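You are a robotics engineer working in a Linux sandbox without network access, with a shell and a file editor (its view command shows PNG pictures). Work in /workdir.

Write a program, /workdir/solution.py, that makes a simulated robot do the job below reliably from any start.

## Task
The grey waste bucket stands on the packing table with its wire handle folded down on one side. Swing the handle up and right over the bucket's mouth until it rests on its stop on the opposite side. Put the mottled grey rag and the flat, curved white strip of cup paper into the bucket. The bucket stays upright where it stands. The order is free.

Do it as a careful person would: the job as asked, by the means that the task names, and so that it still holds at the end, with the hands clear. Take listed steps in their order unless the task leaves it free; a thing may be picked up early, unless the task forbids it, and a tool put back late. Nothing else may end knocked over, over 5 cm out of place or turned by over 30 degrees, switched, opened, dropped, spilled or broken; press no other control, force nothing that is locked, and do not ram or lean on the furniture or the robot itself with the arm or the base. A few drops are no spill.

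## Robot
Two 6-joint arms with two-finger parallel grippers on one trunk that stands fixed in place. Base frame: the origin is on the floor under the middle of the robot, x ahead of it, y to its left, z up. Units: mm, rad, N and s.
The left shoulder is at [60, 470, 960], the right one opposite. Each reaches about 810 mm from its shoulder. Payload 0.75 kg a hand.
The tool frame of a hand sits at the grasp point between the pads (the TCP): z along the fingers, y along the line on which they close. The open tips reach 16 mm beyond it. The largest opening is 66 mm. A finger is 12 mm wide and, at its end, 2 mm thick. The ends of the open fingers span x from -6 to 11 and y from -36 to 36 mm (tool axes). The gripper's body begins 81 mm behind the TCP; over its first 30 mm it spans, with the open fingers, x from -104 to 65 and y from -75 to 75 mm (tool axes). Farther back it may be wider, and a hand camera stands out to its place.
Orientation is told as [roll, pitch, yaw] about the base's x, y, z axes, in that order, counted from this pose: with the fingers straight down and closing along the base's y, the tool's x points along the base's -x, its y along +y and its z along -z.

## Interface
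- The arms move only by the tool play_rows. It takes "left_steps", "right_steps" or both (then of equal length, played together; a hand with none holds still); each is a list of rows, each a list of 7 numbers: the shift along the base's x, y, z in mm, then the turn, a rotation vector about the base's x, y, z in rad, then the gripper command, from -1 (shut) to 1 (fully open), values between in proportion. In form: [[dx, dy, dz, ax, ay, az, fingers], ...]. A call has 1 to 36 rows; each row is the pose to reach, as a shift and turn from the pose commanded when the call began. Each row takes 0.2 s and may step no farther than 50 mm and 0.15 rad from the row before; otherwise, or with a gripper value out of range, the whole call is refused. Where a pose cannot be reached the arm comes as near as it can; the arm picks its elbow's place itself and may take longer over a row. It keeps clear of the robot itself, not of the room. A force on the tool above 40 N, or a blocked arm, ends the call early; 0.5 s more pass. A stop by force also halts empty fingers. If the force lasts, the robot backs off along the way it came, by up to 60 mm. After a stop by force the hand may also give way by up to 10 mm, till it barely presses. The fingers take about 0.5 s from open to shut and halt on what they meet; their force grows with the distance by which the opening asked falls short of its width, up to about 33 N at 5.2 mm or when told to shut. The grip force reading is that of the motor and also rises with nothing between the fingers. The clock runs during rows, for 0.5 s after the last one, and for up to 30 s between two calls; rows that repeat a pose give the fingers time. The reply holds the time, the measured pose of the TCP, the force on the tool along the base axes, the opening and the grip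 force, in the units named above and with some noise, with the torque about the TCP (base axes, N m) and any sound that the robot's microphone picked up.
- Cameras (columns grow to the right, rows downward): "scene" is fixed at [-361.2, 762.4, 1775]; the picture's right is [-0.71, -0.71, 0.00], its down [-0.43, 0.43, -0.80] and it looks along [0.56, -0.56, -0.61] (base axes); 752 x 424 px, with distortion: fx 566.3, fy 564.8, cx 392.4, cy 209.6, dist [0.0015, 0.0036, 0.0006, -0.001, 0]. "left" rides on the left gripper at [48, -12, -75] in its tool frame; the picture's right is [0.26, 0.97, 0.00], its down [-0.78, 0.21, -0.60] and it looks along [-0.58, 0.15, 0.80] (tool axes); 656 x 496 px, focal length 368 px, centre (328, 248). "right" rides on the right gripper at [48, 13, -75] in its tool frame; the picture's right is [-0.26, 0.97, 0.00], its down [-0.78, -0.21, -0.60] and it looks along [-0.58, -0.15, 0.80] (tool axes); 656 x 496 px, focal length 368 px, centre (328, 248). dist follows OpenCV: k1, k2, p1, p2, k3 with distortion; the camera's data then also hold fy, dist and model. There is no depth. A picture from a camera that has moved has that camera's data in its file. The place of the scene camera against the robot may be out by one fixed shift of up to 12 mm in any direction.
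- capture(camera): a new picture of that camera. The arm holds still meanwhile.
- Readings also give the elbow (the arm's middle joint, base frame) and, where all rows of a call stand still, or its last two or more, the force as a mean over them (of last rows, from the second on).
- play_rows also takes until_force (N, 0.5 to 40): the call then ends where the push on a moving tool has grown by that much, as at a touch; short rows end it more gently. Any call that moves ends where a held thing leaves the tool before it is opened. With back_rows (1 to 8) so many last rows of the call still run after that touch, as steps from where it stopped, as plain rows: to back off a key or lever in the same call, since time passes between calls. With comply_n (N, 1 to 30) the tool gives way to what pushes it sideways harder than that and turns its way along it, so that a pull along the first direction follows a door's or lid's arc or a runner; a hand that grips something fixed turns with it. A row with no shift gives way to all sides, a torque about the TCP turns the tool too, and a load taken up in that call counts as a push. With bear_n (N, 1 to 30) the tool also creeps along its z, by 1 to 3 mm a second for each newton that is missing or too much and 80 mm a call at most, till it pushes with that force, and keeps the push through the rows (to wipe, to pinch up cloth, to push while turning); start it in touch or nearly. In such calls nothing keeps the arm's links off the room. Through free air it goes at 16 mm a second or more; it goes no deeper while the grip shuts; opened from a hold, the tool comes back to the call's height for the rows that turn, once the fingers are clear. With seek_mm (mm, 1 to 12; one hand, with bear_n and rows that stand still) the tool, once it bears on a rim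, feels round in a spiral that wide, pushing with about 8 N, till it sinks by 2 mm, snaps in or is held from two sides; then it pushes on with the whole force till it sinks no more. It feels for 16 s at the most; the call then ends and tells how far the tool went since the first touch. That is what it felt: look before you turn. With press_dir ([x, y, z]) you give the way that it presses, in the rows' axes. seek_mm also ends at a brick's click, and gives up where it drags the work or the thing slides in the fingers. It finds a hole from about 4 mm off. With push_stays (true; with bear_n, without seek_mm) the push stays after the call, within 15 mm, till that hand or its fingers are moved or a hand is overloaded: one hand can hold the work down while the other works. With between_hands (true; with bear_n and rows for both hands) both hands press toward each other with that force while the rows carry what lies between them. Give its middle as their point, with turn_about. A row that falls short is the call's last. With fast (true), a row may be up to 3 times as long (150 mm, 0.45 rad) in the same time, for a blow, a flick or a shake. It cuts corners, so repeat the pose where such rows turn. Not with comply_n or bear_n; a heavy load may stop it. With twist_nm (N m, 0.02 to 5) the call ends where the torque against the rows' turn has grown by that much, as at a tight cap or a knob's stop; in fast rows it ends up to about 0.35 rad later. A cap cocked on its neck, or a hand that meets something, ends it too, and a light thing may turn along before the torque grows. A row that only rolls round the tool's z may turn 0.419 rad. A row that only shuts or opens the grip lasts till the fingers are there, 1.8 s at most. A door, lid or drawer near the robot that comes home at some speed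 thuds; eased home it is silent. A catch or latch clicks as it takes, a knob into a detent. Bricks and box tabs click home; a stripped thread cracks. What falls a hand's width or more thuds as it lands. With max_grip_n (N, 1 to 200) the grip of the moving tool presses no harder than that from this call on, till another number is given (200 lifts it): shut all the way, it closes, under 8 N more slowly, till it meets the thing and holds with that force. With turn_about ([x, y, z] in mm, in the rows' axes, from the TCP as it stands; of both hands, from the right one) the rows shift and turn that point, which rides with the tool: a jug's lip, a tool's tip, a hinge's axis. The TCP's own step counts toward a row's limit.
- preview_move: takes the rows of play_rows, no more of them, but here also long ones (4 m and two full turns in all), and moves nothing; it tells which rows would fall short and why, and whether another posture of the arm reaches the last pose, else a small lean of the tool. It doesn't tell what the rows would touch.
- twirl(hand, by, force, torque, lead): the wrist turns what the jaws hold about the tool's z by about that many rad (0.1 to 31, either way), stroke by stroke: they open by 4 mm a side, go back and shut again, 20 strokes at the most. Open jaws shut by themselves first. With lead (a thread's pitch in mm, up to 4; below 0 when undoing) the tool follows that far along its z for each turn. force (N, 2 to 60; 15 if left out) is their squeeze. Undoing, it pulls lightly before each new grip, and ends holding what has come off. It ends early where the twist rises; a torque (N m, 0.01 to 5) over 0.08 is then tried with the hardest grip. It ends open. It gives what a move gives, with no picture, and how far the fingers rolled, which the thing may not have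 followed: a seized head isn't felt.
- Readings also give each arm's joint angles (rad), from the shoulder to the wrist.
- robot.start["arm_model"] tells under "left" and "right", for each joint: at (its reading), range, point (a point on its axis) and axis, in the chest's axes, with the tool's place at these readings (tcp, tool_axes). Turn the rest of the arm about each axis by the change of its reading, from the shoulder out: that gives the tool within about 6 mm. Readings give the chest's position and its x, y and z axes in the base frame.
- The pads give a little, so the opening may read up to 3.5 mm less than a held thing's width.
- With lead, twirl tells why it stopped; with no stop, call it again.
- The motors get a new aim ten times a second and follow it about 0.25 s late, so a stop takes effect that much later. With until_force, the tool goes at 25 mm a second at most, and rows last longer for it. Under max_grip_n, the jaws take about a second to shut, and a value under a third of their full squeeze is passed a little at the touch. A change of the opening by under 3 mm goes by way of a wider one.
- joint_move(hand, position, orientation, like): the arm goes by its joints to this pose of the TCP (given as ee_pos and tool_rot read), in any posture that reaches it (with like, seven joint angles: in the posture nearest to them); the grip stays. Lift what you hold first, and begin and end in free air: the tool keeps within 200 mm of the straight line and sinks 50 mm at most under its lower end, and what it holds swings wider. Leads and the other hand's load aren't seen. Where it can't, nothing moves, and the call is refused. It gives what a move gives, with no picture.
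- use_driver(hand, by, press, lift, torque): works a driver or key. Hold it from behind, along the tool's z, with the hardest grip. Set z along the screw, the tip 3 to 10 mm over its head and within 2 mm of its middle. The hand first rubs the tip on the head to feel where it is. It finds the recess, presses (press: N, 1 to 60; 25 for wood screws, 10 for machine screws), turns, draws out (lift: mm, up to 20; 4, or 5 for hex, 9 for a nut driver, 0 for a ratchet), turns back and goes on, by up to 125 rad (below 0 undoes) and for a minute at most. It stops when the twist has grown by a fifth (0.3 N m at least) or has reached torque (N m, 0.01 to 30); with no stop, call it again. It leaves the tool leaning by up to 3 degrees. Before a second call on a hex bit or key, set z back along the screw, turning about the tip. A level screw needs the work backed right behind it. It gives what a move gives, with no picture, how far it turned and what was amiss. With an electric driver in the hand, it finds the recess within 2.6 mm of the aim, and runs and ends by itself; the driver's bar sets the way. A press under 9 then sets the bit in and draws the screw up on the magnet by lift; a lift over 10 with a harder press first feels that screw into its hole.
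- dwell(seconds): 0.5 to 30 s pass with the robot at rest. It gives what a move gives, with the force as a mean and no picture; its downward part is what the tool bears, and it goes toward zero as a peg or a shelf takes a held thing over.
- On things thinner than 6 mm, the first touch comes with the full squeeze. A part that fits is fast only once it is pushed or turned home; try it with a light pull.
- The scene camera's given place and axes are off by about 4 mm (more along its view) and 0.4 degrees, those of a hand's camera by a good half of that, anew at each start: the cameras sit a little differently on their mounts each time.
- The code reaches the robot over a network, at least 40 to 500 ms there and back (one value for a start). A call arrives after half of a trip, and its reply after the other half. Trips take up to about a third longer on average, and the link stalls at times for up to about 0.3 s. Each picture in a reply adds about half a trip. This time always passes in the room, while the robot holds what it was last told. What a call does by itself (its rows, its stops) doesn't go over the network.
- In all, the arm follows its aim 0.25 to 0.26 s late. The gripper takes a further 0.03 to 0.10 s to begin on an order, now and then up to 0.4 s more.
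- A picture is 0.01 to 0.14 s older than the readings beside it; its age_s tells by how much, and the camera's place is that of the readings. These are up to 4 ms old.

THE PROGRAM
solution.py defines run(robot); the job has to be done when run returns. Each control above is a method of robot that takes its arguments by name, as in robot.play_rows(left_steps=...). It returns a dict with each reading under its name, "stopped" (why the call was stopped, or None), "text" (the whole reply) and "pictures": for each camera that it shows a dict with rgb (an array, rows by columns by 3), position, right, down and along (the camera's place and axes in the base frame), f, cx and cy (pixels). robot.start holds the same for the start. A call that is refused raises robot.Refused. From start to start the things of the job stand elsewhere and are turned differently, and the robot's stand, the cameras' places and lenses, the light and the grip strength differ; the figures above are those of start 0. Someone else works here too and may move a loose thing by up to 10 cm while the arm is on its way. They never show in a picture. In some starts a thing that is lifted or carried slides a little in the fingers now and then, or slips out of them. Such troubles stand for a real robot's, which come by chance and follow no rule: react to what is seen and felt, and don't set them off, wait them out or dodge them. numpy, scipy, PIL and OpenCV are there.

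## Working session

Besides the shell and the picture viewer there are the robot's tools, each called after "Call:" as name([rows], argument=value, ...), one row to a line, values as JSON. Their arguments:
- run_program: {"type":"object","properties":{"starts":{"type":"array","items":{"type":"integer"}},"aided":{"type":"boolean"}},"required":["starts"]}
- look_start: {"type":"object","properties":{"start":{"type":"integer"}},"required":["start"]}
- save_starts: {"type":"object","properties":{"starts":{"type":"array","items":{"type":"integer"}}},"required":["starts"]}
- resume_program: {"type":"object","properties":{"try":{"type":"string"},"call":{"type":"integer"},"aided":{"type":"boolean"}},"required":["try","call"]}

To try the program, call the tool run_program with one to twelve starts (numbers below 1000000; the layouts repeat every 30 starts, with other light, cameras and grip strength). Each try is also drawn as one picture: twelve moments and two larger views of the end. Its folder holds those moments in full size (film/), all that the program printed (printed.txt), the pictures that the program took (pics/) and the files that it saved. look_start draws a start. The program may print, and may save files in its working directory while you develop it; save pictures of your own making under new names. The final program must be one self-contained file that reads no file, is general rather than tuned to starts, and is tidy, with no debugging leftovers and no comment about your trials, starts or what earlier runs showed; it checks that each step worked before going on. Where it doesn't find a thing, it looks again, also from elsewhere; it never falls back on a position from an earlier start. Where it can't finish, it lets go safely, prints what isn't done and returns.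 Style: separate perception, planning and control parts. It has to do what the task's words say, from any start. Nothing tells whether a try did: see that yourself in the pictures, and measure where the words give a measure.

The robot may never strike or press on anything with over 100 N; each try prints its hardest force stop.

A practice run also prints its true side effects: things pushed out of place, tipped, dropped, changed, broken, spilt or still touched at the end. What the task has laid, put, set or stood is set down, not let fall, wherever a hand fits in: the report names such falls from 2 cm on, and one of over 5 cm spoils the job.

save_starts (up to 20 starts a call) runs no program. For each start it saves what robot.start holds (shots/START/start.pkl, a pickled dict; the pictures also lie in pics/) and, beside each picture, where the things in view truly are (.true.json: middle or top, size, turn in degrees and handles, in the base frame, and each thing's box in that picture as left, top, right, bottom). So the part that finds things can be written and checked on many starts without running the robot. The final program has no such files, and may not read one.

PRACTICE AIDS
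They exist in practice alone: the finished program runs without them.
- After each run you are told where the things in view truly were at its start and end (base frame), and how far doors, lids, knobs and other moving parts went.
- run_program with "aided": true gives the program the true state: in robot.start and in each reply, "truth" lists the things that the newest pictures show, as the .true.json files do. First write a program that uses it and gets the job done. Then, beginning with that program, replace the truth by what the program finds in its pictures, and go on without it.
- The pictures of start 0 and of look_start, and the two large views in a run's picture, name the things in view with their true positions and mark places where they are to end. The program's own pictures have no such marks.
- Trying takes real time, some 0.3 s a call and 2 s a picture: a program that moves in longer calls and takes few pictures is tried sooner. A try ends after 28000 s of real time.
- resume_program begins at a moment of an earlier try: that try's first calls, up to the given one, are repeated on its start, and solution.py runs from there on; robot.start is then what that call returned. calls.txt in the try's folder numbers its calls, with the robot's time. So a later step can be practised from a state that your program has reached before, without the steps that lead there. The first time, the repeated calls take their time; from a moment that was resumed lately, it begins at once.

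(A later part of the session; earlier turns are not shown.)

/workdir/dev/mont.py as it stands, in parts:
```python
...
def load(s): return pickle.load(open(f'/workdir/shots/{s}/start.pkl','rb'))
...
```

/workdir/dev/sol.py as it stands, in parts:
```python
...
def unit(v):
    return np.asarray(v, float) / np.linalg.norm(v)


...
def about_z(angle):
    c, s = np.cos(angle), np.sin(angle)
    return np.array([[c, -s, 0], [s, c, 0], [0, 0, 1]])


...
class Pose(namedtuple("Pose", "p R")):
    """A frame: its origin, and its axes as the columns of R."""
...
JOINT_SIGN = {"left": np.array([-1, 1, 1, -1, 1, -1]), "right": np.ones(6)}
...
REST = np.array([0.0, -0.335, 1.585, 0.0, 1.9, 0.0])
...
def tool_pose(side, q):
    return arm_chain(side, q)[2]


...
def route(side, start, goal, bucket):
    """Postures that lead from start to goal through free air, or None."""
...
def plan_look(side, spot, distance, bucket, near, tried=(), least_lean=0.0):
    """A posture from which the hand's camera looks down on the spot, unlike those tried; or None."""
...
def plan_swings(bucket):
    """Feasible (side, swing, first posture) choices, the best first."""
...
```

Call:
run_program(starts=[300,301,302,303,304,305,306,307,308,309])

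```text
start 300: the program ran to its end; ended at 198 s after 104 calls; force stops 0; side effects: none; picture: runs/020_start300/film.png
truly, at the start (base frame, mm): waste bucket handle middle [373.0, -7.0, 988.0], turned to 93.0 degrees (shut 93.0, open -93.0); cotton rag middle [260.0, -170.0, 753.0], its own corners [[179.0, -119.0, 751.0], [207.0, -257.0, 751.0], [338.0, -218.0, 756.0], [311.0, -84.0, 752.0]], 93% lying open; waste bucket middle [430.0, 113.0, 883.0], turned -25.0 degrees; paper cup blank middle [280.0, 350.0, 750.0], its own corners [[217.0, 385.0, 750.0], [284.0, 278.0, 750.0], [339.0, 288.0, 750.0], [250.0, 430.0, 750.0]], 100% lying open; top cup middle [430.0, -320.0, 876.0], turned -90.0 degrees; counted cup stack middle [430.0, -320.0, 823.0], turned -90.0 degrees; top cup middle [425.0, -230.0, 876.0], turned -23.0 degrees; top cup middle [530.0, -315.0, 876.0], turned 111.0 degrees; cup scale tare button middle [414.0, 465.0, 769.0], slid to -0.0 (shut 0.0, open 2.0); sealer arm middle [585.0, 350.0, 880.0], turned to 24.0 degrees (shut 24.0, open 0.0); sealer timer dial middle [414.0, 364.0, 771.0], turned to 105.0 degrees (shut 0.0, open 245.0); counted cup stack middle [425.0, -230.0, 823.0], turned -23.0 degrees; counted cup stack middle [530.0, -315.0, 823.0], turned 111.0 degrees; top cup middle [525.0, -220.0, 876.0], turned 178.0 degrees; cup scale middle [500.0, 520.0, 759.0], turned -90.0 degrees; top cup middle [435.0, -140.0, 876.0], turned 44.0 degrees
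truly, at the end (base frame, mm): waste bucket handle middle [487.0, 233.0, 988.0], turned to -93.0 degrees (shut 93.0, open -93.0); cotton rag middle [450.0, 136.0, 765.0], its own corners [[365.0, 83.0, 757.0], [459.0, 132.0, 755.0], [520.0, 159.0, 793.0], [429.0, 212.0, 756.0]], 57% lying open; waste bucket middle [430.0, 113.0, 883.0], turned -25.0 degrees; paper cup blank middle [427.0, 115.0, 777.0], its own corners [[494.0, 105.0, 791.0], [404.0, 177.0, 764.0], [358.0, 155.0, 755.0], [480.0, 51.0, 788.0]], 92% lying open; top cup middle [430.0, -320.0, 876.0], turned -90.0 degrees; counted cup stack middle [430.0, -320.0, 823.0], turned -90.0 degrees; top cup middle [425.0, -230.0, 876.0], turned -23.0 degrees; top cup middle [530.0, -315.0, 876.0], turned 111.0 degrees; sealer arm middle [585.0, 350.0, 880.0], turned to 24.0 degrees (shut 24.0, open 0.0); sealer timer dial middle [414.0, 364.0, 771.0], turned to 105.0 degrees (shut 0.0, open 245.0); counted cup stack middle [425.0, -230.0, 823.0], turned -23.0 degrees; counted cup stack middle [530.0, -315.0, 823.0], turned 111.0 degrees; top cup middle [525.0, -220.0, 876.0], turned 178.0 degrees; top cup middle [435.0, -140.0, 876.0], turned 44.0 degrees
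truly, parts that move: waste bucket handle turns from 93 (shut) to -93 (open) degrees: 93 at the start, -93 to 93 on the way, -93 at the end; cup scale tare button slides from 0 (shut) to 2 (open) mm: -0 at the start, -0 to -0 on the way, -0 at the end; sealer arm turns from 24 (shut) to 0 (open) degrees: 24 at the start, 24 to 24 on the way, 24 at the end; sealer timer dial turns from 0 (shut) to 245 (open) degrees: 105 at the start, 105 to 105 on the way, 105 at the end
Done: swing the handle over.
Done: put the rag into the bucket.
Done: put the paper strip into the bucket.
Done: take the hands away.

start 301: the program ran to its end; ended at 185 s after 103 calls; force stops 0; side effects: none; picture: runs/020_start301/film.png
truly, at the start (base frame, mm): waste bucket handle middle [499.0, -38.0, 988.0], turned to 93.0 degrees (shut 93.0, open -93.0); cotton rag middle [260.0, -220.0, 753.0], its own corners [[179.0, -169.0, 751.0], [207.0, -307.0, 751.0], [338.0, -268.0, 756.0], [311.0, -134.0, 752.0]], 93% lying open; waste bucket middle [484.0, 94.0, 883.0], turned 6.0 degrees; paper cup blank middle [280.0, 300.0, 750.0], its own corners [[217.0, 335.0, 750.0], [284.0, 228.0, 750.0], [339.0, 238.0, 750.0], [250.0, 380.0, 750.0]], 100% lying open; top cup middle [430.0, -370.0, 876.0], turned -90.0 degrees; top cup middle [425.0, -280.0, 876.0], turned -23.0 degrees; counted cup stack middle [430.0, -370.0, 823.0], turned -90.0 degrees; top cup middle [530.0, -365.0, 876.0], turned 111.0 degrees; counted cup stack middle [425.0, -280.0, 823.0], turned -23.0 degrees; top cup middle [525.0, -270.0, 876.0], turned 178.0 degrees; cup scale tare button middle [414.0, 415.0, 769.0], slid to -0.0 (shut 0.0, open 2.0); counted cup stack middle [530.0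, -365.0, 823.0], turned 111.0 degrees; top cup middle [435.0, -190.0, 876.0], turned 44.0 degrees; sealer timer dial middle [414.0, 314.0, 771.0], turned to 105.0 degrees (shut 0.0, open 245.0); sealer arm middle [585.0, 300.0, 880.0], turned to 24.0 degrees (shut 24.0, open 0.0); cup scale middle [500.0, 470.0, 759.0], turned -90.0 degrees
truly, at the end (base frame, mm): waste bucket handle middle [489.0, 227.0, 988.0], turned to -93.0 degrees (shut 93.0, open -93.0); cotton rag middle [494.0, 110.0, 763.0], its own corners [[472.0, 166.0, 755.0], [460.0, 22.0, 755.0], [556.0, 129.0, 758.0], [476.0, 179.0, 755.0]], 44% lying open; waste bucket middle [491.0, 94.0, 883.0], turned 1.0 degrees; paper cup blank middle [505.0, 92.0, 786.0], its own corners [[568.0, 85.0, 756.0], [478.0, 153.0, 796.0], [436.0, 128.0, 815.0], [554.0, 31.0, 755.0]], 87% lying open; top cup middle [430.0, -370.0, 876.0], turned -90.0 degrees; top cup middle [425.0, -280.0, 876.0], turned -23.0 degrees; counted cup stack middle [430.0, -370.0, 823.0], turned -90.0 degrees; top cup middle [530.0, -365.0, 876.0], turned 111.0 degrees; counted cup stack middle [425.0, -280.0, 823.0], turned -23.0 degrees; cup scale tare button middle [414.0, 415.0, 769.0], slid to -0.0 (shut 0.0, open 2.0); top cup middle [525.0, -270.0, 876.0], turned 178.0 degrees; counted cup stack middle [530.0, -365.0, 823.0], turned 111.0 degrees; top cup middle [435.0, -190.0, 876.0], turned 44.0 degrees; sealer arm middle [585.0, 300.0, 880.0], turned to 24.0 degrees (shut 24.0, open 0.0); sealer timer dial middle [414.0, 314.0, 771.0], turned to 105.0 degrees (shut 0.0, open 245.0); cup scale middle [500.0, 470.0, 759.0], turned -90.0 degrees
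truly, parts that move: waste bucket handle turns from 93 (shut) to -93 (open) degrees: 93 at the start, -93 to 93 on the way, -93 at the end; cup scale tare button slides from 0 (shut) to 2 (open) mm: -0 at the start, -0 to -0 on the way, -0 at the end; sealer timer dial turns from 0 (shut) to 245 (open) degrees: 105 at the start, 105 to 105 on the way, 105 at the end; sealer arm turns from 24 (shut) to 0 (open) degrees: 24 at the start, 24 to 24 on the way, 24 at the end; hand wheel turns from 0 (shut) to 360 (open) degrees: 0 at the start, 0 to 0 on the way, 0 at the end
Done: swing the handle over.
Done: put the rag into the bucket.
Done: put the paper strip into the bucket.
Done: take the hands away.

start 302: the program ran to its end; ended at 211 s after 104 calls; force stops 1, the hardest at 40 N; side effects: none; picture: runs/020_start302/film.png
truly, at the start (base frame, mm): waste bucket handle middle [360.0, -45.0, 988.0], turned to 93.0 degrees (shut 93.0, open -93.0); cotton rag middle [310.0, -270.0, 753.0], its own corners [[229.0, -219.0, 751.0], [257.0, -357.0, 751.0], [388.0, -318.0, 756.0], [361.0, -184.0, 752.0]], 93% lying open; waste bucket middle [491.0, -23.0, 883.0], turned -81.0 degrees; paper cup blank middle [330.0, 250.0, 750.0], its own corners [[267.0, 285.0, 750.0], [334.0, 178.0, 750.0], [389.0, 188.0, 750.0], [300.0, 330.0, 750.0]], 100% lying open; top cup middle [480.0, -420.0, 876.0], turned -90.0 degrees; top cup middle [475.0, -330.0, 876.0], turned -23.0 degrees; counted cup stack middle [480.0, -420.0, 823.0], turned -90.0 degrees; counted cup stack middle [475.0, -330.0, 823.0], turned -23.0 degrees; top cup middle [580.0, -415.0, 876.0], turned 111.0 degrees; top cup middle [485.0, -240.0, 876.0], turned 44.0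 degrees; top cup middle [575.0, -320.0, 876.0], turned 178.0 degrees; counted cup stack middle [580.0, -415.0, 823.0], turned 111.0 degrees; cup scale tare button middle [464.0, 365.0, 769.0], slid to -0.0 (shut 0.0, open 2.0); counted cup stack middle [485.0, -240.0, 823.0], turned 44.0 degrees
truly, at the end (base frame, mm): waste bucket handle middle [620.0, -3.0, 988.0], turned to -93.0 degrees (shut 93.0, open -93.0); cotton rag middle [519.0, 1.0, 765.0], its own corners [[450.0, -27.0, 757.0], [571.0, -4.0, 755.0], [584.0, 4.0, 755.0], [526.0, 66.0, 762.0]], 46% lying open; waste bucket middle [489.0, -24.0, 883.0], turned -81.0 degrees; paper cup blank middle [515.0, -57.0, 807.0], its own corners [[479.0, -38.0, 755.0], [527.0, -123.0, 824.0], [569.0, -102.0, 853.0], [483.0, 7.0, 766.0]], 75% lying open; top cup middle [480.0, -420.0, 876.0], turned -90.0 degrees; top cup middle [475.0, -330.0, 876.0], turned -23.0 degrees; counted cup stack middle [480.0, -420.0, 823.0], turned -90.0 degrees; counted cup stack middle [475.0, -330.0, 823.0], turned -23.0 degrees; top cup middle [580.0, -415.0, 876.0], turned 111.0 degrees; top cup middle [485.0, -240.0, 876.0], turned 44.0 degrees; top cup middle [575.0, -320.0, 876.0], turned 178.0 degrees; counted cup stack middle [580.0, -415.0, 823.0], turned 111.0 degrees; cup scale tare button middle [464.0, 365.0, 769.0], slid to -0.0 (shut 0.0, open 2.0); counted cup stack middle [485.0, -240.0, 823.0], turned 44.0 degrees; counted cup stack middle [575.0, -320.0, 823.0], turned 178.0 degrees
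truly, parts that move: waste bucket handle turns from 93 (shut) to -93 (open) degrees: 93 at the start, -93 to 93 on the way, -93 at the end; cup scale tare button slides from 0 (shut) to 2 (open) mm: -0 at the start, -0 to -0 on the way, -0 at the end; sealer arm turns from 24 (shut) to 0 (open) degrees: 24 at the start, 24 to 24 on the way, 24 at the end; sealer timer dial turns from 0 (shut) to 245 (open) degrees: 105 at the start, 105 to 105 on the way, 105 at the end
Done: swing the handle over.
Done: put the rag into the bucket.
Done: put the paper strip into the bucket.
Done: take the hands away.

start 303: the program ran to its end; ended at 196 s after 103 calls; force stops 0; side effects: none; picture: runs/020_start303/film.png
truly, at the start (base frame, mm): waste bucket handle middle [390.0, -57.0, 988.0], turned to 93.0 degrees (shut 93.0, open -93.0); cotton rag middle [260.0, -220.0, 753.0], its own corners [[179.0, -169.0, 751.0], [207.0, -307.0, 751.0], [338.0, -268.0, 756.0], [311.0, -134.0, 752.0]], 93% lying open; waste bucket middle [437.0, 67.0, 883.0], turned -20.0 degrees; paper cup blank middle [280.0, 300.0, 750.0], its own corners [[217.0, 335.0, 750.0], [284.0, 228.0, 750.0], [339.0, 238.0, 750.0], [250.0, 380.0, 750.0]], 100% lying open; top cup middle [430.0, -370.0, 876.0], turned -90.0 degrees; top cup middle [425.0, -280.0, 876.0], turned -23.0 degrees; counted cup stack middle [430.0, -370.0, 823.0], turned -90.0 degrees; top cup middle [530.0, -365.0, 876.0], turned 111.0 degrees; counted cup stack middle [425.0, -280.0, 823.0], turned -23.0 degrees; top cup middle [525.0, -270.0, 876.0], turned 178.0 degrees; cup scale tare button middle [414.0, 415.0, 769.0], slid to -0.0 (shut 0.0, open 2.0); counted cup stack middle [530.0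, -365.0, 823.0], turned 111.0 degrees; top cup middle [435.0, -190.0, 876.0], turned 44.0 degrees; sealer timer dial middle [414.0, 314.0, 771.0], turned to 105.0 degrees (shut 0.0, open 245.0); sealer arm middle [585.0, 300.0, 880.0], turned to 24.0 degrees (shut 24.0, open 0.0); counted cup stack middle [525.0, -270.0, 823.0], turned 178.0 degrees
truly, at the end (base frame, mm): waste bucket handle middle [483.0, 191.0, 988.0], turned to -93.0 degrees (shut 93.0, open -93.0); cotton rag middle [473.0, 109.0, 772.0], its own corners [[472.0, 151.0, 755.0], [432.0, 42.0, 759.0], [530.0, 105.0, 766.0], [488.0, 161.0, 821.0]], 43% lying open; waste bucket middle [437.0, 67.0, 883.0], turned -20.0 degrees; paper cup blank middle [455.0, 57.0, 780.0], its own corners [[517.0, 40.0, 806.0], [425.0, 115.0, 798.0], [386.0, 102.0, 766.0], [514.0, 1.0, 766.0]], 70% lying open; top cup middle [430.0, -370.0, 876.0], turned -90.0 degrees; top cup middle [425.0, -280.0, 876.0], turned -23.0 degrees; counted cup stack middle [430.0, -370.0, 823.0], turned -90.0 degrees; top cup middle [530.0, -365.0, 876.0], turned 111.0 degrees; counted cup stack middle [425.0, -280.0, 823.0], turned -23.0 degrees; top cup middle [525.0, -270.0, 876.0], turned 178.0 degrees; cup scale tare button middle [414.0, 415.0, 769.0], slid to -0.0 (shut 0.0, open 2.0); counted cup stack middle [530.0, -365.0, 823.0], turned 111.0 degrees; top cup middle [435.0, -190.0, 876.0], turned 44.0 degrees; sealer arm middle [585.0, 300.0, 880.0], turned to 24.0 degrees (shut 24.0, open 0.0); sealer timer dial middle [414.0, 314.0, 771.0], turned to 105.0 degrees (shut 0.0, open 245.0); counted cup stack middle [525.0, -270.0, 823.0], turned 178.0 degrees
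truly, parts that move: waste bucket handle turns from 93 (shut) to -93 (open) degrees: 93 at the start, -93 to 93 on the way, -93 at the end; cup scale tare button slides from 0 (shut) to 2 (open) mm: -0 at the start, -0 to -0 on the way, -0 at the end; sealer timer dial turns from 0 (shut) to 245 (open) degrees: 105 at the start, 105 to 105 on the way, 105 at the end; sealer arm turns from 24 (shut) to 0 (open) degrees: 24 at the start, 24 to 24 on the way, 24 at the end; hand wheel turns from 0 (shut) to 360 (open) degrees: 0 at the start, 0 to 0 on the way, 0 at the end
Done: swing the handle over.
Done: put the rag into the bucket.
Done: put the paper strip into the bucket.
Done: take the hands away.

start 304: the program ran to its end; ended at 197 s after 105 calls; force stops 0; side effects: none; picture: runs/020_start304/film.png
truly, at the start (base frame, mm): waste bucket handle middle [592.0, 10.0, 989.0], turned to 93.0 degrees (shut 93.0, open -93.0); cotton rag middle [360.0, -220.0, 753.0], its own corners [[279.0, -169.0, 751.0], [307.0, -307.0, 751.0], [438.0, -268.0, 756.0], [411.0, -134.0, 752.0]], 93% lying open; waste bucket middle [470.0, 61.0, 883.0], turned 67.0 degrees; paper cup blank middle [380.0, 300.0, 750.0], its own corners [[317.0, 335.0, 750.0], [384.0, 228.0, 750.0], [439.0, 238.0, 750.0], [350.0, 380.0, 750.0]], 100% lying open; top cup middle [530.0, -370.0, 876.0], turned -90.0 degrees; top cup middle [525.0, -280.0, 876.0], turned -23.0 degrees; counted cup stack middle [530.0, -370.0, 823.0], turned -90.0 degrees; counted cup stack middle [525.0, -280.0, 823.0], turned -23.0 degrees; top cup middle [630.0, -365.0, 876.0], turned 111.0 degrees; cup scale tare button middle [514.0, 415.0, 769.0], slid to -0.0 (shut 0.0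, open 2.0)
truly, at the end (base frame, mm): waste bucket handle middle [350.0, 102.0, 988.0], turned to -93.0 degrees (shut 93.0, open -93.0); cotton rag middle [514.0, 76.0, 771.0], its own corners [[475.0, 37.0, 757.0], [531.0, 50.0, 755.0], [547.0, 59.0, 755.0], [445.0, 97.0, 755.0]], 34% lying open; waste bucket middle [476.0, 60.0, 883.0], turned 72.0 degrees; paper cup blank middle [490.0, 63.0, 773.0], its own corners [[532.0, 10.0, 770.0], [504.0, 130.0, 788.0], [458.0, 139.0, 758.0], [518.0, -8.0, 757.0]], 84% lying open; top cup middle [530.0, -370.0, 876.0], turned -90.0 degrees; top cup middle [525.0, -280.0, 876.0], turned -23.0 degrees; counted cup stack middle [530.0, -370.0, 823.0], turned -90.0 degrees; counted cup stack middle [525.0, -280.0, 823.0], turned -23.0 degrees; top cup middle [630.0, -365.0, 876.0], turned 111.0 degrees; top cup middle [535.0, -190.0, 876.0], turned 44.0 degrees
truly, parts that move: waste bucket handle turns from 93 (shut) to -93 (open) degrees: 93 at the start, -93 to 93 on the way, -93 at the end; cup scale tare button slides from 0 (shut) to 2 (open) mm: -0 at the start, -0 to -0 on the way, -0 at the end; sealer arm turns from 24 (shut) to 0 (open) degrees: 24 at the start, 24 to 24 on the way, 24 at the end; sealer timer dial turns from 0 (shut) to 245 (open) degrees: 105 at the start, 105 to 105 on the way, 105 at the end; table drawer slides from 0 (shut) to 320 (open) mm: 0 at the start, 0 to 0 on the way, 0 at the end
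Done: swing the handle over.
Done: put the rag into the bucket.
Done: put the paper strip into the bucket.
Done: take the hands away.

start 305: the program ran to its end; ended at 221 s after 103 calls; force stops 0; side effects: none; picture: runs/020_start305/film.png
truly, at the start (base frame, mm): waste bucket handle middle [448.0, -92.0, 988.0], turned to 93.0 degrees (shut 93.0, open -93.0); cotton rag middle [310.0, -220.0, 753.0], its own corners [[229.0, -169.0, 751.0], [257.0, -307.0, 751.0], [388.0, -268.0, 756.0], [361.0, -134.0, 752.0]], 93% lying open; waste bucket middle [447.0, 41.0, 883.0], turned 1.0 degrees; paper cup blank middle [330.0, 300.0, 750.0], its own corners [[267.0, 335.0, 750.0], [334.0, 228.0, 750.0], [389.0, 238.0, 750.0], [300.0, 380.0, 750.0]], 100% lying open; top cup middle [480.0, -370.0, 876.0], turned -90.0 degrees; top cup middle [475.0, -280.0, 876.0], turned -23.0 degrees; counted cup stack middle [480.0, -370.0, 823.0], turned -90.0 degrees; top cup middle [580.0, -365.0, 876.0], turned 111.0 degrees; counted cup stack middle [475.0, -280.0, 823.0], turned -23.0 degrees; cup scale tare button middle [464.0, 415.0, 769.0], slid to -0.0 (shut 0.0, open 2.0); top cup middle [485.0, -190.0, 876.0], turned 44.0 degrees; top cup middle [575.0, -270.0, 876.0], turned 178.0 degrees; counted cup stack middle [580.0, -365.0, 823.0], turned 111.0 degrees
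truly, at the end (base frame, mm): waste bucket handle middle [460.0, 182.0, 988.0], turned to -93.0 degrees (shut 93.0, open -93.0); cotton rag middle [508.0, 69.0, 771.0], its own corners [[455.0, 48.0, 755.0], [503.0, 48.0, 755.0], [543.0, 62.0, 756.0], [449.0, 97.0, 758.0]], 32% lying open; waste bucket middle [457.0, 49.0, 883.0], turned -2.0 degrees; paper cup blank middle [468.0, 53.0, 774.0], its own corners [[519.0, 8.0, 785.0], [479.0, 121.0, 778.0], [430.0, 125.0, 754.0], [479.0, -29.0, 776.0]], 88% lying open; top cup middle [480.0, -370.0, 876.0], turned -90.0 degrees; top cup middle [475.0, -280.0, 876.0], turned -23.0 degrees; counted cup stack middle [480.0, -370.0, 823.0], turned -90.0 degrees; top cup middle [580.0, -365.0, 876.0], turned 111.0 degrees; counted cup stack middle [475.0, -280.0, 823.0], turned -23.0 degrees; cup scale tare button middle [464.0, 415.0, 769.0], slid to -0.0 (shut 0.0, open 2.0); top cup middle [485.0, -190.0, 876.0], turned 44.0 degrees; top cup middle [575.0, -270.0, 876.0], turned 178.0 degrees; counted cup stack middle [580.0, -365.0, 823.0], turned 111.0 degrees
truly, parts that move: waste bucket handle turns from 93 (shut) to -93 (open) degrees: 93 at the start, -93 to 93 on the way, -93 at the end; cup scale tare button slides from 0 (shut) to 2 (open) mm: -0 at the start, -0 to -0 on the way, -0 at the end; sealer timer dial turns from 0 (shut) to 245 (open) degrees: 105 at the start, 105 to 105 on the way, 105 at the end; sealer arm turns from 24 (shut) to 0 (open) degrees: 24 at the start, 24 to 24 on the way, 24 at the end
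Done: swing the handle over.
Done: put the rag into the bucket.
Done: put the paper strip into the bucket.
Done: take the hands away.

start 306: the program ran to its end; ended at 214 s after 105 calls; force stops 0; side effects: none; picture: runs/020_start306/film.png
truly, at the start (base frame, mm): waste bucket handle middle [379.0, -109.0, 988.0], turned to 93.0 degrees (shut 93.0, open -93.0); cotton rag middle [260.0, -220.0, 753.0], its own corners [[179.0, -169.0, 751.0], [207.0, -307.0, 751.0], [338.0, -268.0, 756.0], [311.0, -134.0, 752.0]], 93% lying open; waste bucket middle [383.0, 24.0, 883.0], turned -1.0 degrees; paper cup blank middle [280.0, 300.0, 750.0], its own corners [[217.0, 335.0, 750.0], [284.0, 228.0, 750.0], [339.0, 238.0, 750.0], [250.0, 380.0, 750.0]], 100% lying open; top cup middle [430.0, -370.0, 876.0], turned -90.0 degrees; top cup middle [425.0, -280.0, 876.0], turned -23.0 degrees; counted cup stack middle [430.0, -370.0, 823.0], turned -90.0 degrees; top cup middle [530.0, -365.0, 876.0], turned 111.0 degrees; counted cup stack middle [425.0, -280.0, 823.0], turned -23.0 degrees; cup scale tare button middle [414.0, 415.0, 769.0], slid to -0.0 (shut 0.0, open 2.0); top cup middle [525.0, -270.0, 876.0], turned 178.0 degrees; counted cup stack middle [530.0, -365.0, 823.0], turned 111.0 degrees; top cup middle [435.0, -190.0, 876.0], turned 44.0 degrees; sealer timer dial middle [414.0, 314.0, 771.0], turned to 105.0 degrees (shut 0.0, open 245.0); sealer arm middle [585.0, 300.0, 880.0], turned to 24.0 degrees (shut 24.0, open 0.0); cup scale middle [500.0, 470.0, 759.0], turned -90.0 degrees
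truly, at the end (base frame, mm): waste bucket handle middle [386.0, 157.0, 988.0], turned to -93.0 degrees (shut 93.0, open -93.0); cotton rag middle [398.0, 41.0, 762.0], its own corners [[347.0, 3.0, 756.0], [434.0, 12.0, 755.0], [466.0, 27.0, 759.0], [394.0, 122.0, 756.0]], 58% lying open; waste bucket middle [383.0, 24.0, 883.0], turned -2.0 degrees; paper cup blank middle [402.0, 16.0, 777.0], its own corners [[470.0, 4.0, 769.0], [376.0, 76.0, 761.0], [329.0, 55.0, 773.0], [456.0, -48.0, 780.0]], 95% lying open; top cup middle [430.0, -370.0, 876.0], turned -90.0 degrees; top cup middle [425.0, -280.0, 876.0], turned -23.0 degrees; counted cup stack middle [430.0, -370.0, 823.0], turned -90.0 degrees; top cup middle [530.0, -365.0, 876.0], turned 111.0 degrees; counted cup stack middle [425.0, -280.0, 823.0], turned -23.0 degrees; top cup middle [525.0, -270.0, 876.0], turned 178.0 degrees; cup scale tare button middle [414.0, 415.0, 769.0], slid to -0.0 (shut 0.0, open 2.0); counted cup stack middle [530.0, -365.0, 823.0], turned 111.0 degrees; top cup middle [435.0, -190.0, 876.0], turned 44.0 degrees; sealer arm middle [585.0, 300.0, 880.0], turned to 24.0 degrees (shut 24.0, open 0.0); sealer timer dial middle [414.0, 314.0, 771.0], turned to 105.0 degrees (shut 0.0, open 245.0); cup scale middle [500.0, 470.0, 759.0], turned -90.0 degrees
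truly, parts that move: waste bucket handle turns from 93 (shut) to -93 (open) degrees: 93 at the start, -93 to 93 on the way, -93 at the end; cup scale tare button slides from 0 (shut) to 2 (open) mm: -0 at the start, -0 to -0 on the way, -0 at the end; sealer timer dial turns from 0 (shut) to 245 (open) degrees: 105 at the start, 105 to 105 on the way, 105 at the end; sealer arm turns from 24 (shut) to 0 (open) degrees: 24 at the start, 24 to 24 on the way, 24 at the end
Done: swing the handle over.
Done: put the rag into the bucket.
Done: put the paper strip into the bucket.
Done: take the hands away.

start 307: the program ran to its end; ended at 205 s after 104 calls; force stops 1, the hardest at 40 N; side effects: none; picture: runs/020_start307/film.png
truly, at the start (base frame, mm): waste bucket handle middle [565.0, 36.0, 989.0], turned to 93.0 degrees (shut 93.0, open -93.0); cotton rag middle [260.0, -220.0, 753.0], its own corners [[179.0, -169.0, 751.0], [207.0, -307.0, 751.0], [338.0, -268.0, 756.0], [311.0, -134.0, 752.0]], 93% lying open; waste bucket middle [434.0, 54.0, 883.0], turned 82.0 degrees; paper cup blank middle [280.0, 300.0, 750.0], its own corners [[217.0, 335.0, 750.0], [284.0, 228.0, 750.0], [339.0, 238.0, 750.0], [250.0, 380.0, 750.0]], 100% lying open; top cup middle [430.0, -370.0, 876.0], turned -90.0 degrees; top cup middle [425.0, -280.0, 876.0], turned -23.0 degrees; counted cup stack middle [430.0, -370.0, 823.0], turned -90.0 degrees; top cup middle [530.0, -365.0, 876.0], turned 111.0 degrees; counted cup stack middle [425.0, -280.0, 823.0], turned -23.0 degrees; top cup middle [525.0, -270.0, 876.0], turned 178.0 degrees; cup scale tare button middle [414.0, 415.0, 769.0], slid to -0.0 (shut 0.0, open 2.0); counted cup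 stack middle [530.0, -365.0, 823.0], turned 111.0 degrees; top cup middle [435.0, -190.0, 876.0], turned 44.0 degrees; sealer timer dial middle [414.0, 314.0, 771.0], turned to 105.0 degrees (shut 0.0, open 245.0); sealer arm middle [585.0, 300.0, 880.0], turned to 24.0 degrees (shut 24.0, open 0.0); cup scale middle [500.0, 470.0, 759.0], turned -90.0 degrees
truly, at the end (base frame, mm): waste bucket handle middle [301.0, 73.0, 988.0], turned to -93.0 degrees (shut 93.0, open -93.0); cotton rag middle [468.0, 93.0, 771.0], its own corners [[415.0, 32.0, 755.0], [466.0, 141.0, 755.0], [498.0, 48.0, 755.0], [481.0, 145.0, 766.0]], 36% lying open; waste bucket middle [433.0, 56.0, 883.0], turned 82.0 degrees; paper cup blank middle [450.0, 48.0, 779.0], its own corners [[517.0, 48.0, 799.0], [409.0, 99.0, 796.0], [372.0, 75.0, 769.0], [520.0, 6.0, 762.0]], 77% lying open; top cup middle [430.0, -370.0, 876.0], turned -90.0 degrees; top cup middle [425.0, -280.0, 876.0], turned -23.0 degrees; counted cup stack middle [430.0, -370.0, 823.0], turned -90.0 degrees; top cup middle [530.0, -365.0, 876.0], turned 111.0 degrees; counted cup stack middle [425.0, -280.0, 823.0], turned -23.0 degrees; cup scale tare button middle [414.0, 415.0, 769.0], slid to -0.0 (shut 0.0, open 2.0); top cup middle [525.0, -270.0, 876.0], turned 178.0 degrees; counted cup stack middle [530.0, -365.0, 823.0], turned 111.0 degrees; top cup middle [435.0, -190.0, 876.0], turned 44.0 degrees; sealer arm middle [585.0, 300.0, 880.0], turned to 24.0 degrees (shut 24.0, open 0.0); sealer timer dial middle [414.0, 314.0, 771.0], turned to 105.0 degrees (shut 0.0, open 245.0); cup scale middle [500.0, 470.0, 759.0], turned -90.0 degrees
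truly, parts that move: waste bucket handle turns from 93 (shut) to -93 (open) degrees: 93 at the start, -93 to 93 on the way, -93 at the end; cup scale tare button slides from 0 (shut) to 2 (open) mm: -0 at the start, -0 to -0 on the way, -0 at the end; sealer timer dial turns from 0 (shut) to 245 (open) degrees: 105 at the start, 105 to 105 on the way, 105 at the end; sealer arm turns from 24 (shut) to 0 (open) degrees: 24 at the start, 24 to 24 on the way, 24 at the end; hand wheel turns from 0 (shut) to 360 (open) degrees: 0 at the start, 0 to 0 on the way, 0 at the end
Done: swing the handle over.
Done: put the rag into the bucket.
Done: put the paper strip into the bucket.
Done: take the hands away.

start 308: the program ran to its end; ended at 187 s after 106 calls; force stops 0; side effects: none; picture: runs/020_start308/film.png
truly, at the start (base frame, mm): waste bucket handle middle [443.0, -152.0, 988.0], turned to 93.0 degrees (shut 93.0, open -93.0); cotton rag middle [310.0, -270.0, 753.0], its own corners [[229.0, -219.0, 751.0], [257.0, -357.0, 751.0], [388.0, -318.0, 756.0], [361.0, -184.0, 752.0]], 93% lying open; waste bucket middle [453.0, -20.0, 883.0], turned -4.0 degrees; paper cup blank middle [330.0, 250.0, 750.0], its own corners [[267.0, 285.0, 750.0], [334.0, 178.0, 750.0], [389.0, 188.0, 750.0], [300.0, 330.0, 750.0]], 100% lying open; top cup middle [480.0, -420.0, 876.0], turned -90.0 degrees; top cup middle [475.0, -330.0, 876.0], turned -23.0 degrees; counted cup stack middle [480.0, -420.0, 823.0], turned -90.0 degrees; counted cup stack middle [475.0, -330.0, 823.0], turned -23.0 degrees; top cup middle [580.0, -415.0, 876.0], turned 111.0 degrees; top cup middle [485.0, -240.0, 876.0], turned 44.0 degrees; top cup middle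 [575.0, -320.0, 876.0], turned 178.0 degrees; cup scale tare button middle [464.0, 365.0, 769.0], slid to -0.0 (shut 0.0, open 2.0); counted cup stack middle [580.0, -415.0, 823.0], turned 111.0 degrees; counted cup stack middle [485.0, -240.0, 823.0], turned 44.0 degrees
truly, at the end (base frame, mm): waste bucket handle middle [457.0, 109.0, 988.0], turned to -93.0 degrees (shut 93.0, open -93.0); waste bucket middle [456.0, -23.0, 883.0], turned -1.0 degrees; paper cup blank middle [469.0, -35.0, 781.0], its own corners [[522.0, -68.0, 755.0], [470.0, 33.0, 789.0], [415.0, 27.0, 796.0], [495.0, -111.0, 762.0]], 91% lying open; top cup middle [480.0, -420.0, 876.0], turned -90.0 degrees; top cup middle [475.0, -330.0, 876.0], turned -23.0 degrees; counted cup stack middle [480.0, -420.0, 823.0], turned -90.0 degrees; counted cup stack middle [475.0, -330.0, 823.0], turned -23.0 degrees; top cup middle [580.0, -415.0, 876.0], turned 111.0 degrees; top cup middle [485.0, -240.0, 876.0], turned 44.0 degrees; top cup middle [575.0, -320.0, 876.0], turned 178.0 degrees; counted cup stack middle [580.0, -415.0, 823.0], turned 111.0 degrees; cup scale tare button middle [464.0, 365.0, 769.0], slid to -0.0 (shut 0.0, open 2.0); counted cup stack middle [485.0, -240.0, 823.0], turned 44.0 degrees; counted cup stack middle [575.0, -320.0, 823.0], turned 178.0 degrees
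truly, parts that move: waste bucket handle turns from 93 (shut) to -93 (open) degrees: 93 at the start, -93 to 93 on the way, -93 at the end; cup scale tare button slides from 0 (shut) to 2 (open) mm: -0 at the start, -0 to -0 on the way, -0 at the end; sealer timer dial turns from 0 (shut) to 245 (open) degrees: 105 at the start, 105 to 105 on the way, 105 at the end; sealer arm turns from 24 (shut) to 0 (open) degrees: 24 at the start, 24 to 24 on the way, 24 at the end
Done: swing the handle over.
Done: put the rag into the bucket.
Done: put the paper strip into the bucket.
Done: take the hands away.

start 309: the program ran to its end; ended at 230 s after 112 calls; force stops 0; side effects: none; picture: runs/020_start309/film.png
truly, at the start (base frame, mm): waste bucket handle middle [579.0, 44.0, 988.0], turned to 93.0 degrees (shut 93.0, open -93.0); cotton rag middle [260.0, -220.0, 753.0], its own corners [[179.0, -169.0, 751.0], [207.0, -307.0, 751.0], [338.0, -268.0, 756.0], [311.0, -134.0, 752.0]], 93% lying open; waste bucket middle [448.0, 64.0, 883.0], turned 81.0 degrees; paper cup blank middle [280.0, 300.0, 750.0], its own corners [[217.0, 335.0, 750.0], [284.0, 228.0, 750.0], [339.0, 238.0, 750.0], [250.0, 380.0, 750.0]], 100% lying open; top cup middle [430.0, -370.0, 876.0], turned -90.0 degrees; top cup middle [425.0, -280.0, 876.0], turned -23.0 degrees; counted cup stack middle [430.0, -370.0, 823.0], turned -90.0 degrees; top cup middle [530.0, -365.0, 876.0], turned 111.0 degrees; counted cup stack middle [425.0, -280.0, 823.0], turned -23.0 degrees; top cup middle [525.0, -270.0, 876.0], turned 178.0 degrees; cup scale tare button middle [414.0, 415.0, 769.0], slid to -0.0 (shut 0.0, open 2.0); counted cup stack middle [530.0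, -365.0, 823.0], turned 111.0 degrees; top cup middle [435.0, -190.0, 876.0], turned 44.0 degrees; sealer timer dial middle [414.0, 314.0, 771.0], turned to 105.0 degrees (shut 0.0, open 245.0); sealer arm middle [585.0, 300.0, 880.0], turned to 24.0 degrees (shut 24.0, open 0.0); cup scale middle [500.0, 470.0, 759.0], turned -90.0 degrees
truly, at the end (base frame, mm): waste bucket handle middle [316.0, 84.0, 988.0], turned to -93.0 degrees (shut 93.0, open -93.0); cotton rag middle [477.0, 111.0, 767.0], its own corners [[508.0, 134.0, 755.0], [430.0, 46.0, 755.0], [520.0, 129.0, 755.0], [487.0, 156.0, 767.0]], 32% lying open; waste bucket middle [447.0, 64.0, 883.0], turned 81.0 degrees; paper cup blank middle [454.0, 53.0, 775.0], its own corners [[523.0, 59.0, 783.0], [412.0, 104.0, 789.0], [373.0, 72.0, 774.0], [524.0, 11.0, 755.0]], 84% lying open; top cup middle [430.0, -370.0, 876.0], turned -90.0 degrees; top cup middle [425.0, -280.0, 876.0], turned -23.0 degrees; counted cup stack middle [430.0, -370.0, 823.0], turned -90.0 degrees; top cup middle [530.0, -365.0, 876.0], turned 111.0 degrees; counted cup stack middle [425.0, -280.0, 823.0], turned -23.0 degrees; top cup middle [525.0, -270.0, 876.0], turned 178.0 degrees; counted cup stack middle [530.0, -365.0, 823.0], turned 111.0 degrees; cup scale tare button middle [414.0, 415.0, 769.0], slid to -0.0 (shut 0.0, open 2.0); top cup middle [435.0, -190.0, 876.0], turned 44.0 degrees; sealer arm middle [585.0, 300.0, 880.0], turned to 24.0 degrees (shut 24.0, open 0.0); sealer timer dial middle [414.0, 314.0, 771.0], turned to 105.0 degrees (shut 0.0, open 245.0); counted cup stack middle [525.0, -270.0, 823.0], turned 178.0 degrees
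truly, parts that move: waste bucket handle turns from 93 (shut) to -93 (open) degrees: 93 at the start, -93 to 93 on the way, -93 at the end; cup scale tare button slides from 0 (shut) to 2 (open) mm: -0 at the start, -0 to -0 on the way, -0 at the end; sealer timer dial turns from 0 (shut) to 245 (open) degrees: 105 at the start, 105 to 105 on the way, 105 at the end; sealer arm turns from 24 (shut) to 0 (open) degrees: 24 at the start, 24 to 24 on the way, 24 at the end; hand wheel turns from 0 (shut) to 360 (open) degrees: 0 at the start, 0 to 0 on the way, 0 at the end
Handle: the right arm refused a move: it found no way there; nothing moved.
Done: swing the handle over.
Done: put the rag into the bucket.
Done: put the paper strip into the bucket.
Done: take the hands away.
```

```bash
cd /workdir/runs; cat > /workdir/dev/ends.py <<'P'
import glob,cv2,numpy as np,sys
ims=[]
for d in sorted(glob.glob(f'/workdir/runs/{sys.argv[1]}_start*')):
    f=sorted(glob.glob(d+'/pics/*.png'))[-1]
    im=cv2.imread(f)[120:480,120:560]; im=cv2.resize(im,(330,270)); cv2.putText(im,d.split('start')[-1],(5,25),0,0.8,(0,255,255),2); ims.append(im)
while len(ims)%4: ims.append(ims[0]*0)
cv2.imwrite('/workdir/v/a.png',np.vstack([np.hstack(ims[i:i+4]) for i in range(0,len(ims),4)]))
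P
python3 /workdir/dev/ends.py 020; head -30 020_start309/calls.txt | cut -c1-260
```

```text
1 2.6 s joint_move
2 2.9 s capture
3 9.1 s joint_move
4 9.3 s capture
5 14.1 s joint_move
6 17.1 s joint_move
7 17.4 s capture
8 20.9 s joint_move
9 21.2 s capture
10 25.6 s play_rows
11 27.1 s joint_move
12 27.4 s capture
13 31.5 s joint_move
14 34.5 s joint_move
15 34.8 s capture
16 40.2 s joint_move
17 44.9 s joint_move
18 45.1 s capture
19 48.0 s play_rows
20 48.3 s capture
21 50.9 s play_rows
22 52.1 s play_rows
23 52.4 s capture
24 54.2 s play_rows
25 54.5 s capture
26 56.4 s play_rows
27 57.5 s play_rows
28 58.9 s play_rows
29 60.3 s play_rows
30 61.9 s play_rows
```

View /workdir/v/a.png

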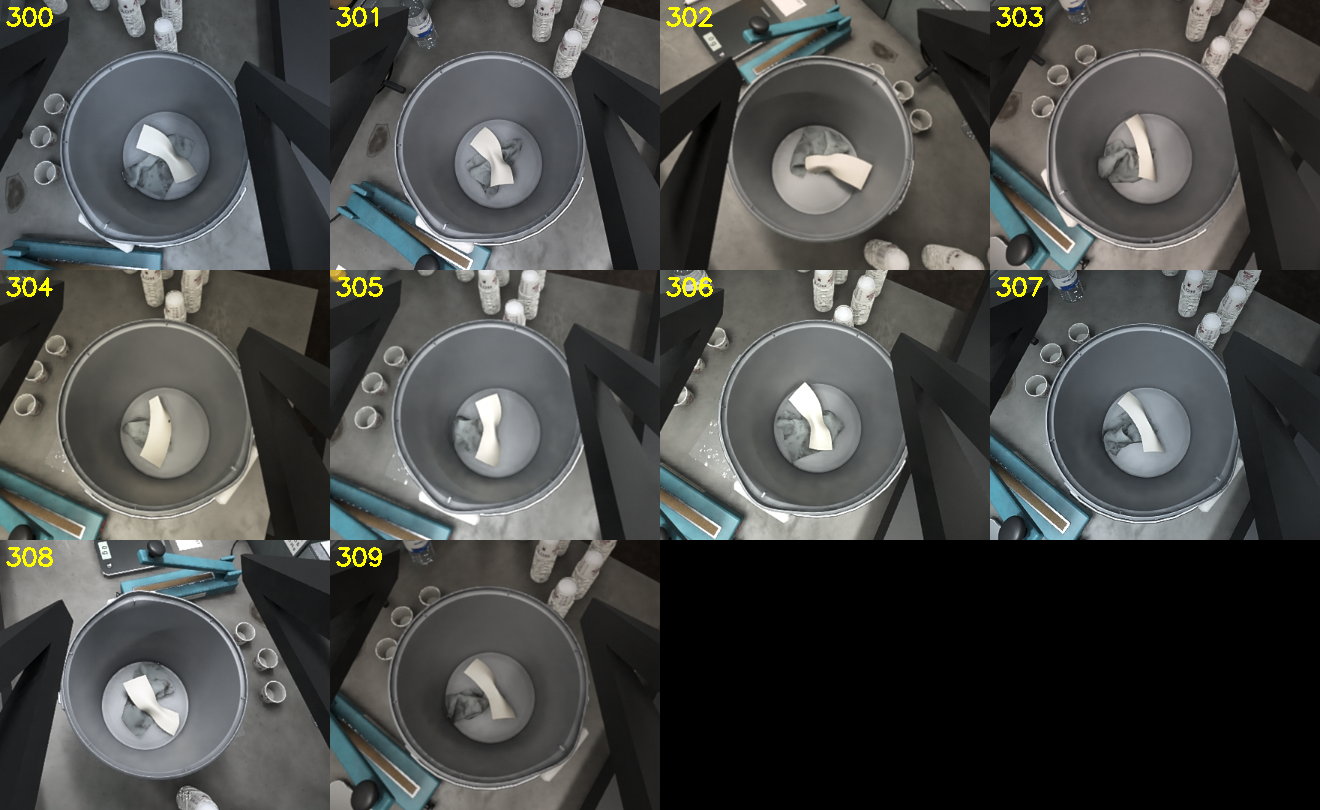

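```bash
cd /workdir/dev; cat rec.py; cat > t40.py <<'P'
import pickle,glob,numpy as np,sol
from sol import *
np.set_printoptions(precision=2,suppress=True,linewidth=170)
n=0
for d in sorted(glob.glob('/workdir/runs/01[469]_start*')):
    log=pickle.load(open(d+'/log.pkl','rb'))
    if n==0: print(type(log),len(log),[ (type(x), list(x.keys())[:8] if isinstance(x,dict) else [type(y) for y in x]) for x in log[:2]])
    n+=1
P
python3 t40.py
```

```text
import pickle, numpy as np
class Rec:
    """wraps the robot, records replies, keeps the truth"""
    def __init__(s,r):
        s._r=r; s.start=r.start; s.Refused=r.Refused; s.truth={}; s.log=[]; s.last=r.start; s.tag=''; s._note(r.start); s.n=0
    def _note(s,rep):
        for t in rep.get('truth',[]) or []: s.truth[t['name']]=t
        s.fresh={t['name']:t for t in rep.get('truth',[]) or []}
    def __getattr__(s,name):
        f=getattr(s._r,name)
        def g(**k):
            rep=f(**k); s._note(rep); s.n+=1
            if 'left_ee_pos' in rep: s.last=rep
            s.log.append(dict(n=s.n,call=name,args=k,tag=s.tag,rep=dict(rep),last={a:b for a,b in s.last.items() if a not in('pictures','truth')},truth=dict(s.truth)))
            return rep
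        return g
    def save(s): pickle.dump(s.log,open('log.pkl','wb'))
<class 'list'> 107 [(<class 'dict'>, ['n', 'call', 'args', 'tag', 'rep', 'last', 'truth']), (<class 'dict'>, ['n', 'call', 'args', 'tag', 'rep', 'last', 'truth'])]
```

```bash
cd /workdir/dev; cat > t40.py <<'P'
import pickle,glob,numpy as np,sol
from sol import *
np.set_printoptions(precision=2,suppress=True,linewidth=170)
rows=[]
for d in sorted(glob.glob('/workdir/runs/01[469]_start*')):
    log=pickle.load(open(d+'/log.pkl','rb'))
    for a,b in zip(log,log[1:]):
        if b['call']!='joint_move': continue
        side=b['args']['hand']
        q0=np.delete(a['last'][side+'_joint angles'],2)*JOINT_SIGN[side]; q1=np.delete(b['args']['like'],2)*JOINT_SIGN[side]
        P=np.array([tool_pose(side,q).p for q in np.linspace(q0,q1,21)])
        e=unit(P[-1]-P[0]+1e-6); t=np.clip((P-P[0])@e,0,np.linalg.norm(P[-1]-P[0]))
        dev=np.linalg.norm(P-P[0]-t[:,None]*e,axis=1).max(); dev2=np.linalg.norm(P-np.linspace(P[0],P[-1],21),axis=1).max()
        rows.append((dev,dev2,min(P[0,2],P[-1,2])-P[:,2].min(),np.abs(q1-q0).max(),b['rep']['time']-a['last']['time'],d[-12:],b['n'],q0[4]*q1[4]<0))
print(len(rows))
for k,name in ((0,'dev'),(2,'sink')):
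    print(name)
    for r in sorted(rows,key=lambda r:-r[k])[:12]: print('  dev %.0f %.0f sink %.0f dq %.2f t %.1f'%r[:5],*r[5:])
print(b['rep']['text'][:300])
P
python3 t40.py; grep -h "refused" /workdir/runs/*/printed.txt | sort | uniq -c
```

```text
482
dev
  dev 296 322 sink 0 dq 3.42 t 4.7 014_start125 11 True
  dev 285 313 sink 0 dq 3.43 t 4.6 014_start121 11 True
  dev 276 304 sink 0 dq 3.27 t 4.4 /019_start53 11 True
  dev 274 300 sink 0 dq 3.24 t 4.5 016_start134 11 True
  dev 266 266 sink 0 dq 2.95 t 7.1 016_start124 10 True
  dev 266 266 sink 0 dq 2.95 t 7.2 014_start124 10 True
  dev 263 266 sink 0 dq 2.90 t 6.7 014_start127 10 True
  dev 263 295 sink 0 dq 3.28 t 4.9 014_start126 11 True
  dev 262 262 sink 0 dq 2.93 t 7.0 014_start129 10 True
  dev 255 294 sink 0 dq 3.40 t 4.8 /019_start57 11 True
  dev 255 291 sink 0 dq 3.19 t 4.5 /019_start56 11 True
  dev 254 276 sink 0 dq 2.50 t 4.9 016_start131 40 True
sink
  dev 43 44 sink 42 dq 4.25 t 5.5 014_start121 8 False
  dev 30 30 sink 24 dq 4.90 t 6.9 016_start136 8 False
  dev 23 24 sink 23 dq 4.79 t 6.2 016_start134 3 False
  dev 21 21 sink 17 dq 5.11 t 6.9 /019_start59 3 False
  dev 20 21 sink 17 dq 5.03 t 6.0 014_start120 8 False
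  dev 19 19 sink 17 dq 5.08 t 6.0 014_start128 3 False
  dev 18 18 sink 17 dq 5.08 t 6.3 016_start132 3 False
  dev 17 19 sink 17 dq 5.11 t 6.6 /019_start56 3 False
  dev 20 20 sink 17 dq 4.94 t 6.3 016_start131 8 False
  dev 18 21 sink 17 dq 4.98 t 6.3 016_start139 8 False
  dev 18 19 sink 17 dq 5.12 t 5.7 016_start138 3 False
  dev 17 18 sink 17 dq 5.09 t 6.2 014_start129 3 False
time: 214.0
left_ee_pos: [313.0, 472.7, 1150.2]
left_tool_rot: [0.042, 0.007, -0.04]
left_force: [12.5, -0.5, 8.8]
left_ft_torque: [-0.07, -0.38, 0.01]
left_opening: 65.6
left_grasp_force: 0.2
left_joint angles: [0.023, -0.305, 0.0, 1.587, -0.044, 1.868, -0.031]
left_elbow: [28.3, 473.2, 1261.9]
rig
      1 Handle: the right arm refused a move: it found no way there; nothing moved.
```

```bash
cd /workdir/dev; ls /workdir/runs/020_start309/pics | head -20 | tr '\n' ' '; cat > t41.py <<'P'
import json,glob,numpy as np,sol
from sol import *
sol.note=lambda *a,**k:None
np.set_printoptions(precision=2,suppress=True,linewidth=170)
B=Pose(np.array([448.,64,995]),about_z(np.radians(-8.7)))
side,sw,q1=plan_swings(B)[0]; print(side,q1)
tried=[];near=REST
for k in range(2):
    q0=plan_look(side,B.p,440,B,near,tried); tried.append(q0); near=q0
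for q0 in tried:
    r=route(side,q0,q1,B); print('from',q0,len(r))
    for a,b in zip([q0]+r,r):
        P=np.array([tool_pose(side,q).p for q in np.linspace(a,b,21)])
        print('  to',b,'dev',np.linalg.norm(P-np.linspace(P[0],P[-1],21),axis=1).max().round(),'sink',(min(P[0,2],P[-1,2])-P[:,2].min()).round())
P
python3 t41.py
```

```text
000_left.json 000_left.png 000_right.json 000_right.png 000_scene.json 000_scene.png 002_left.json 002_left.png 005_left.json 005_left.png 009_right.json 009_right.png 012_right.json 012_right.png 017_right.json 017_right.png 021_left.json 021_left.png 025_right.json 025_right.png right [ 0.36  0.72  0.75 -2.02 -1.4   0.  ]
from [0.9  0.26 0.67 0.14 1.06 2.72] 1
  to [ 0.36  0.72  0.75 -2.02 -1.4   0.  ] dev 209.0 sink 0.0
from [0.66 0.27 0.72 0.9  1.43 1.6 ] 1
  to [ 0.36  0.72  0.75 -2.02 -1.4   0.  ] dev 264.0 sink 0.0
```

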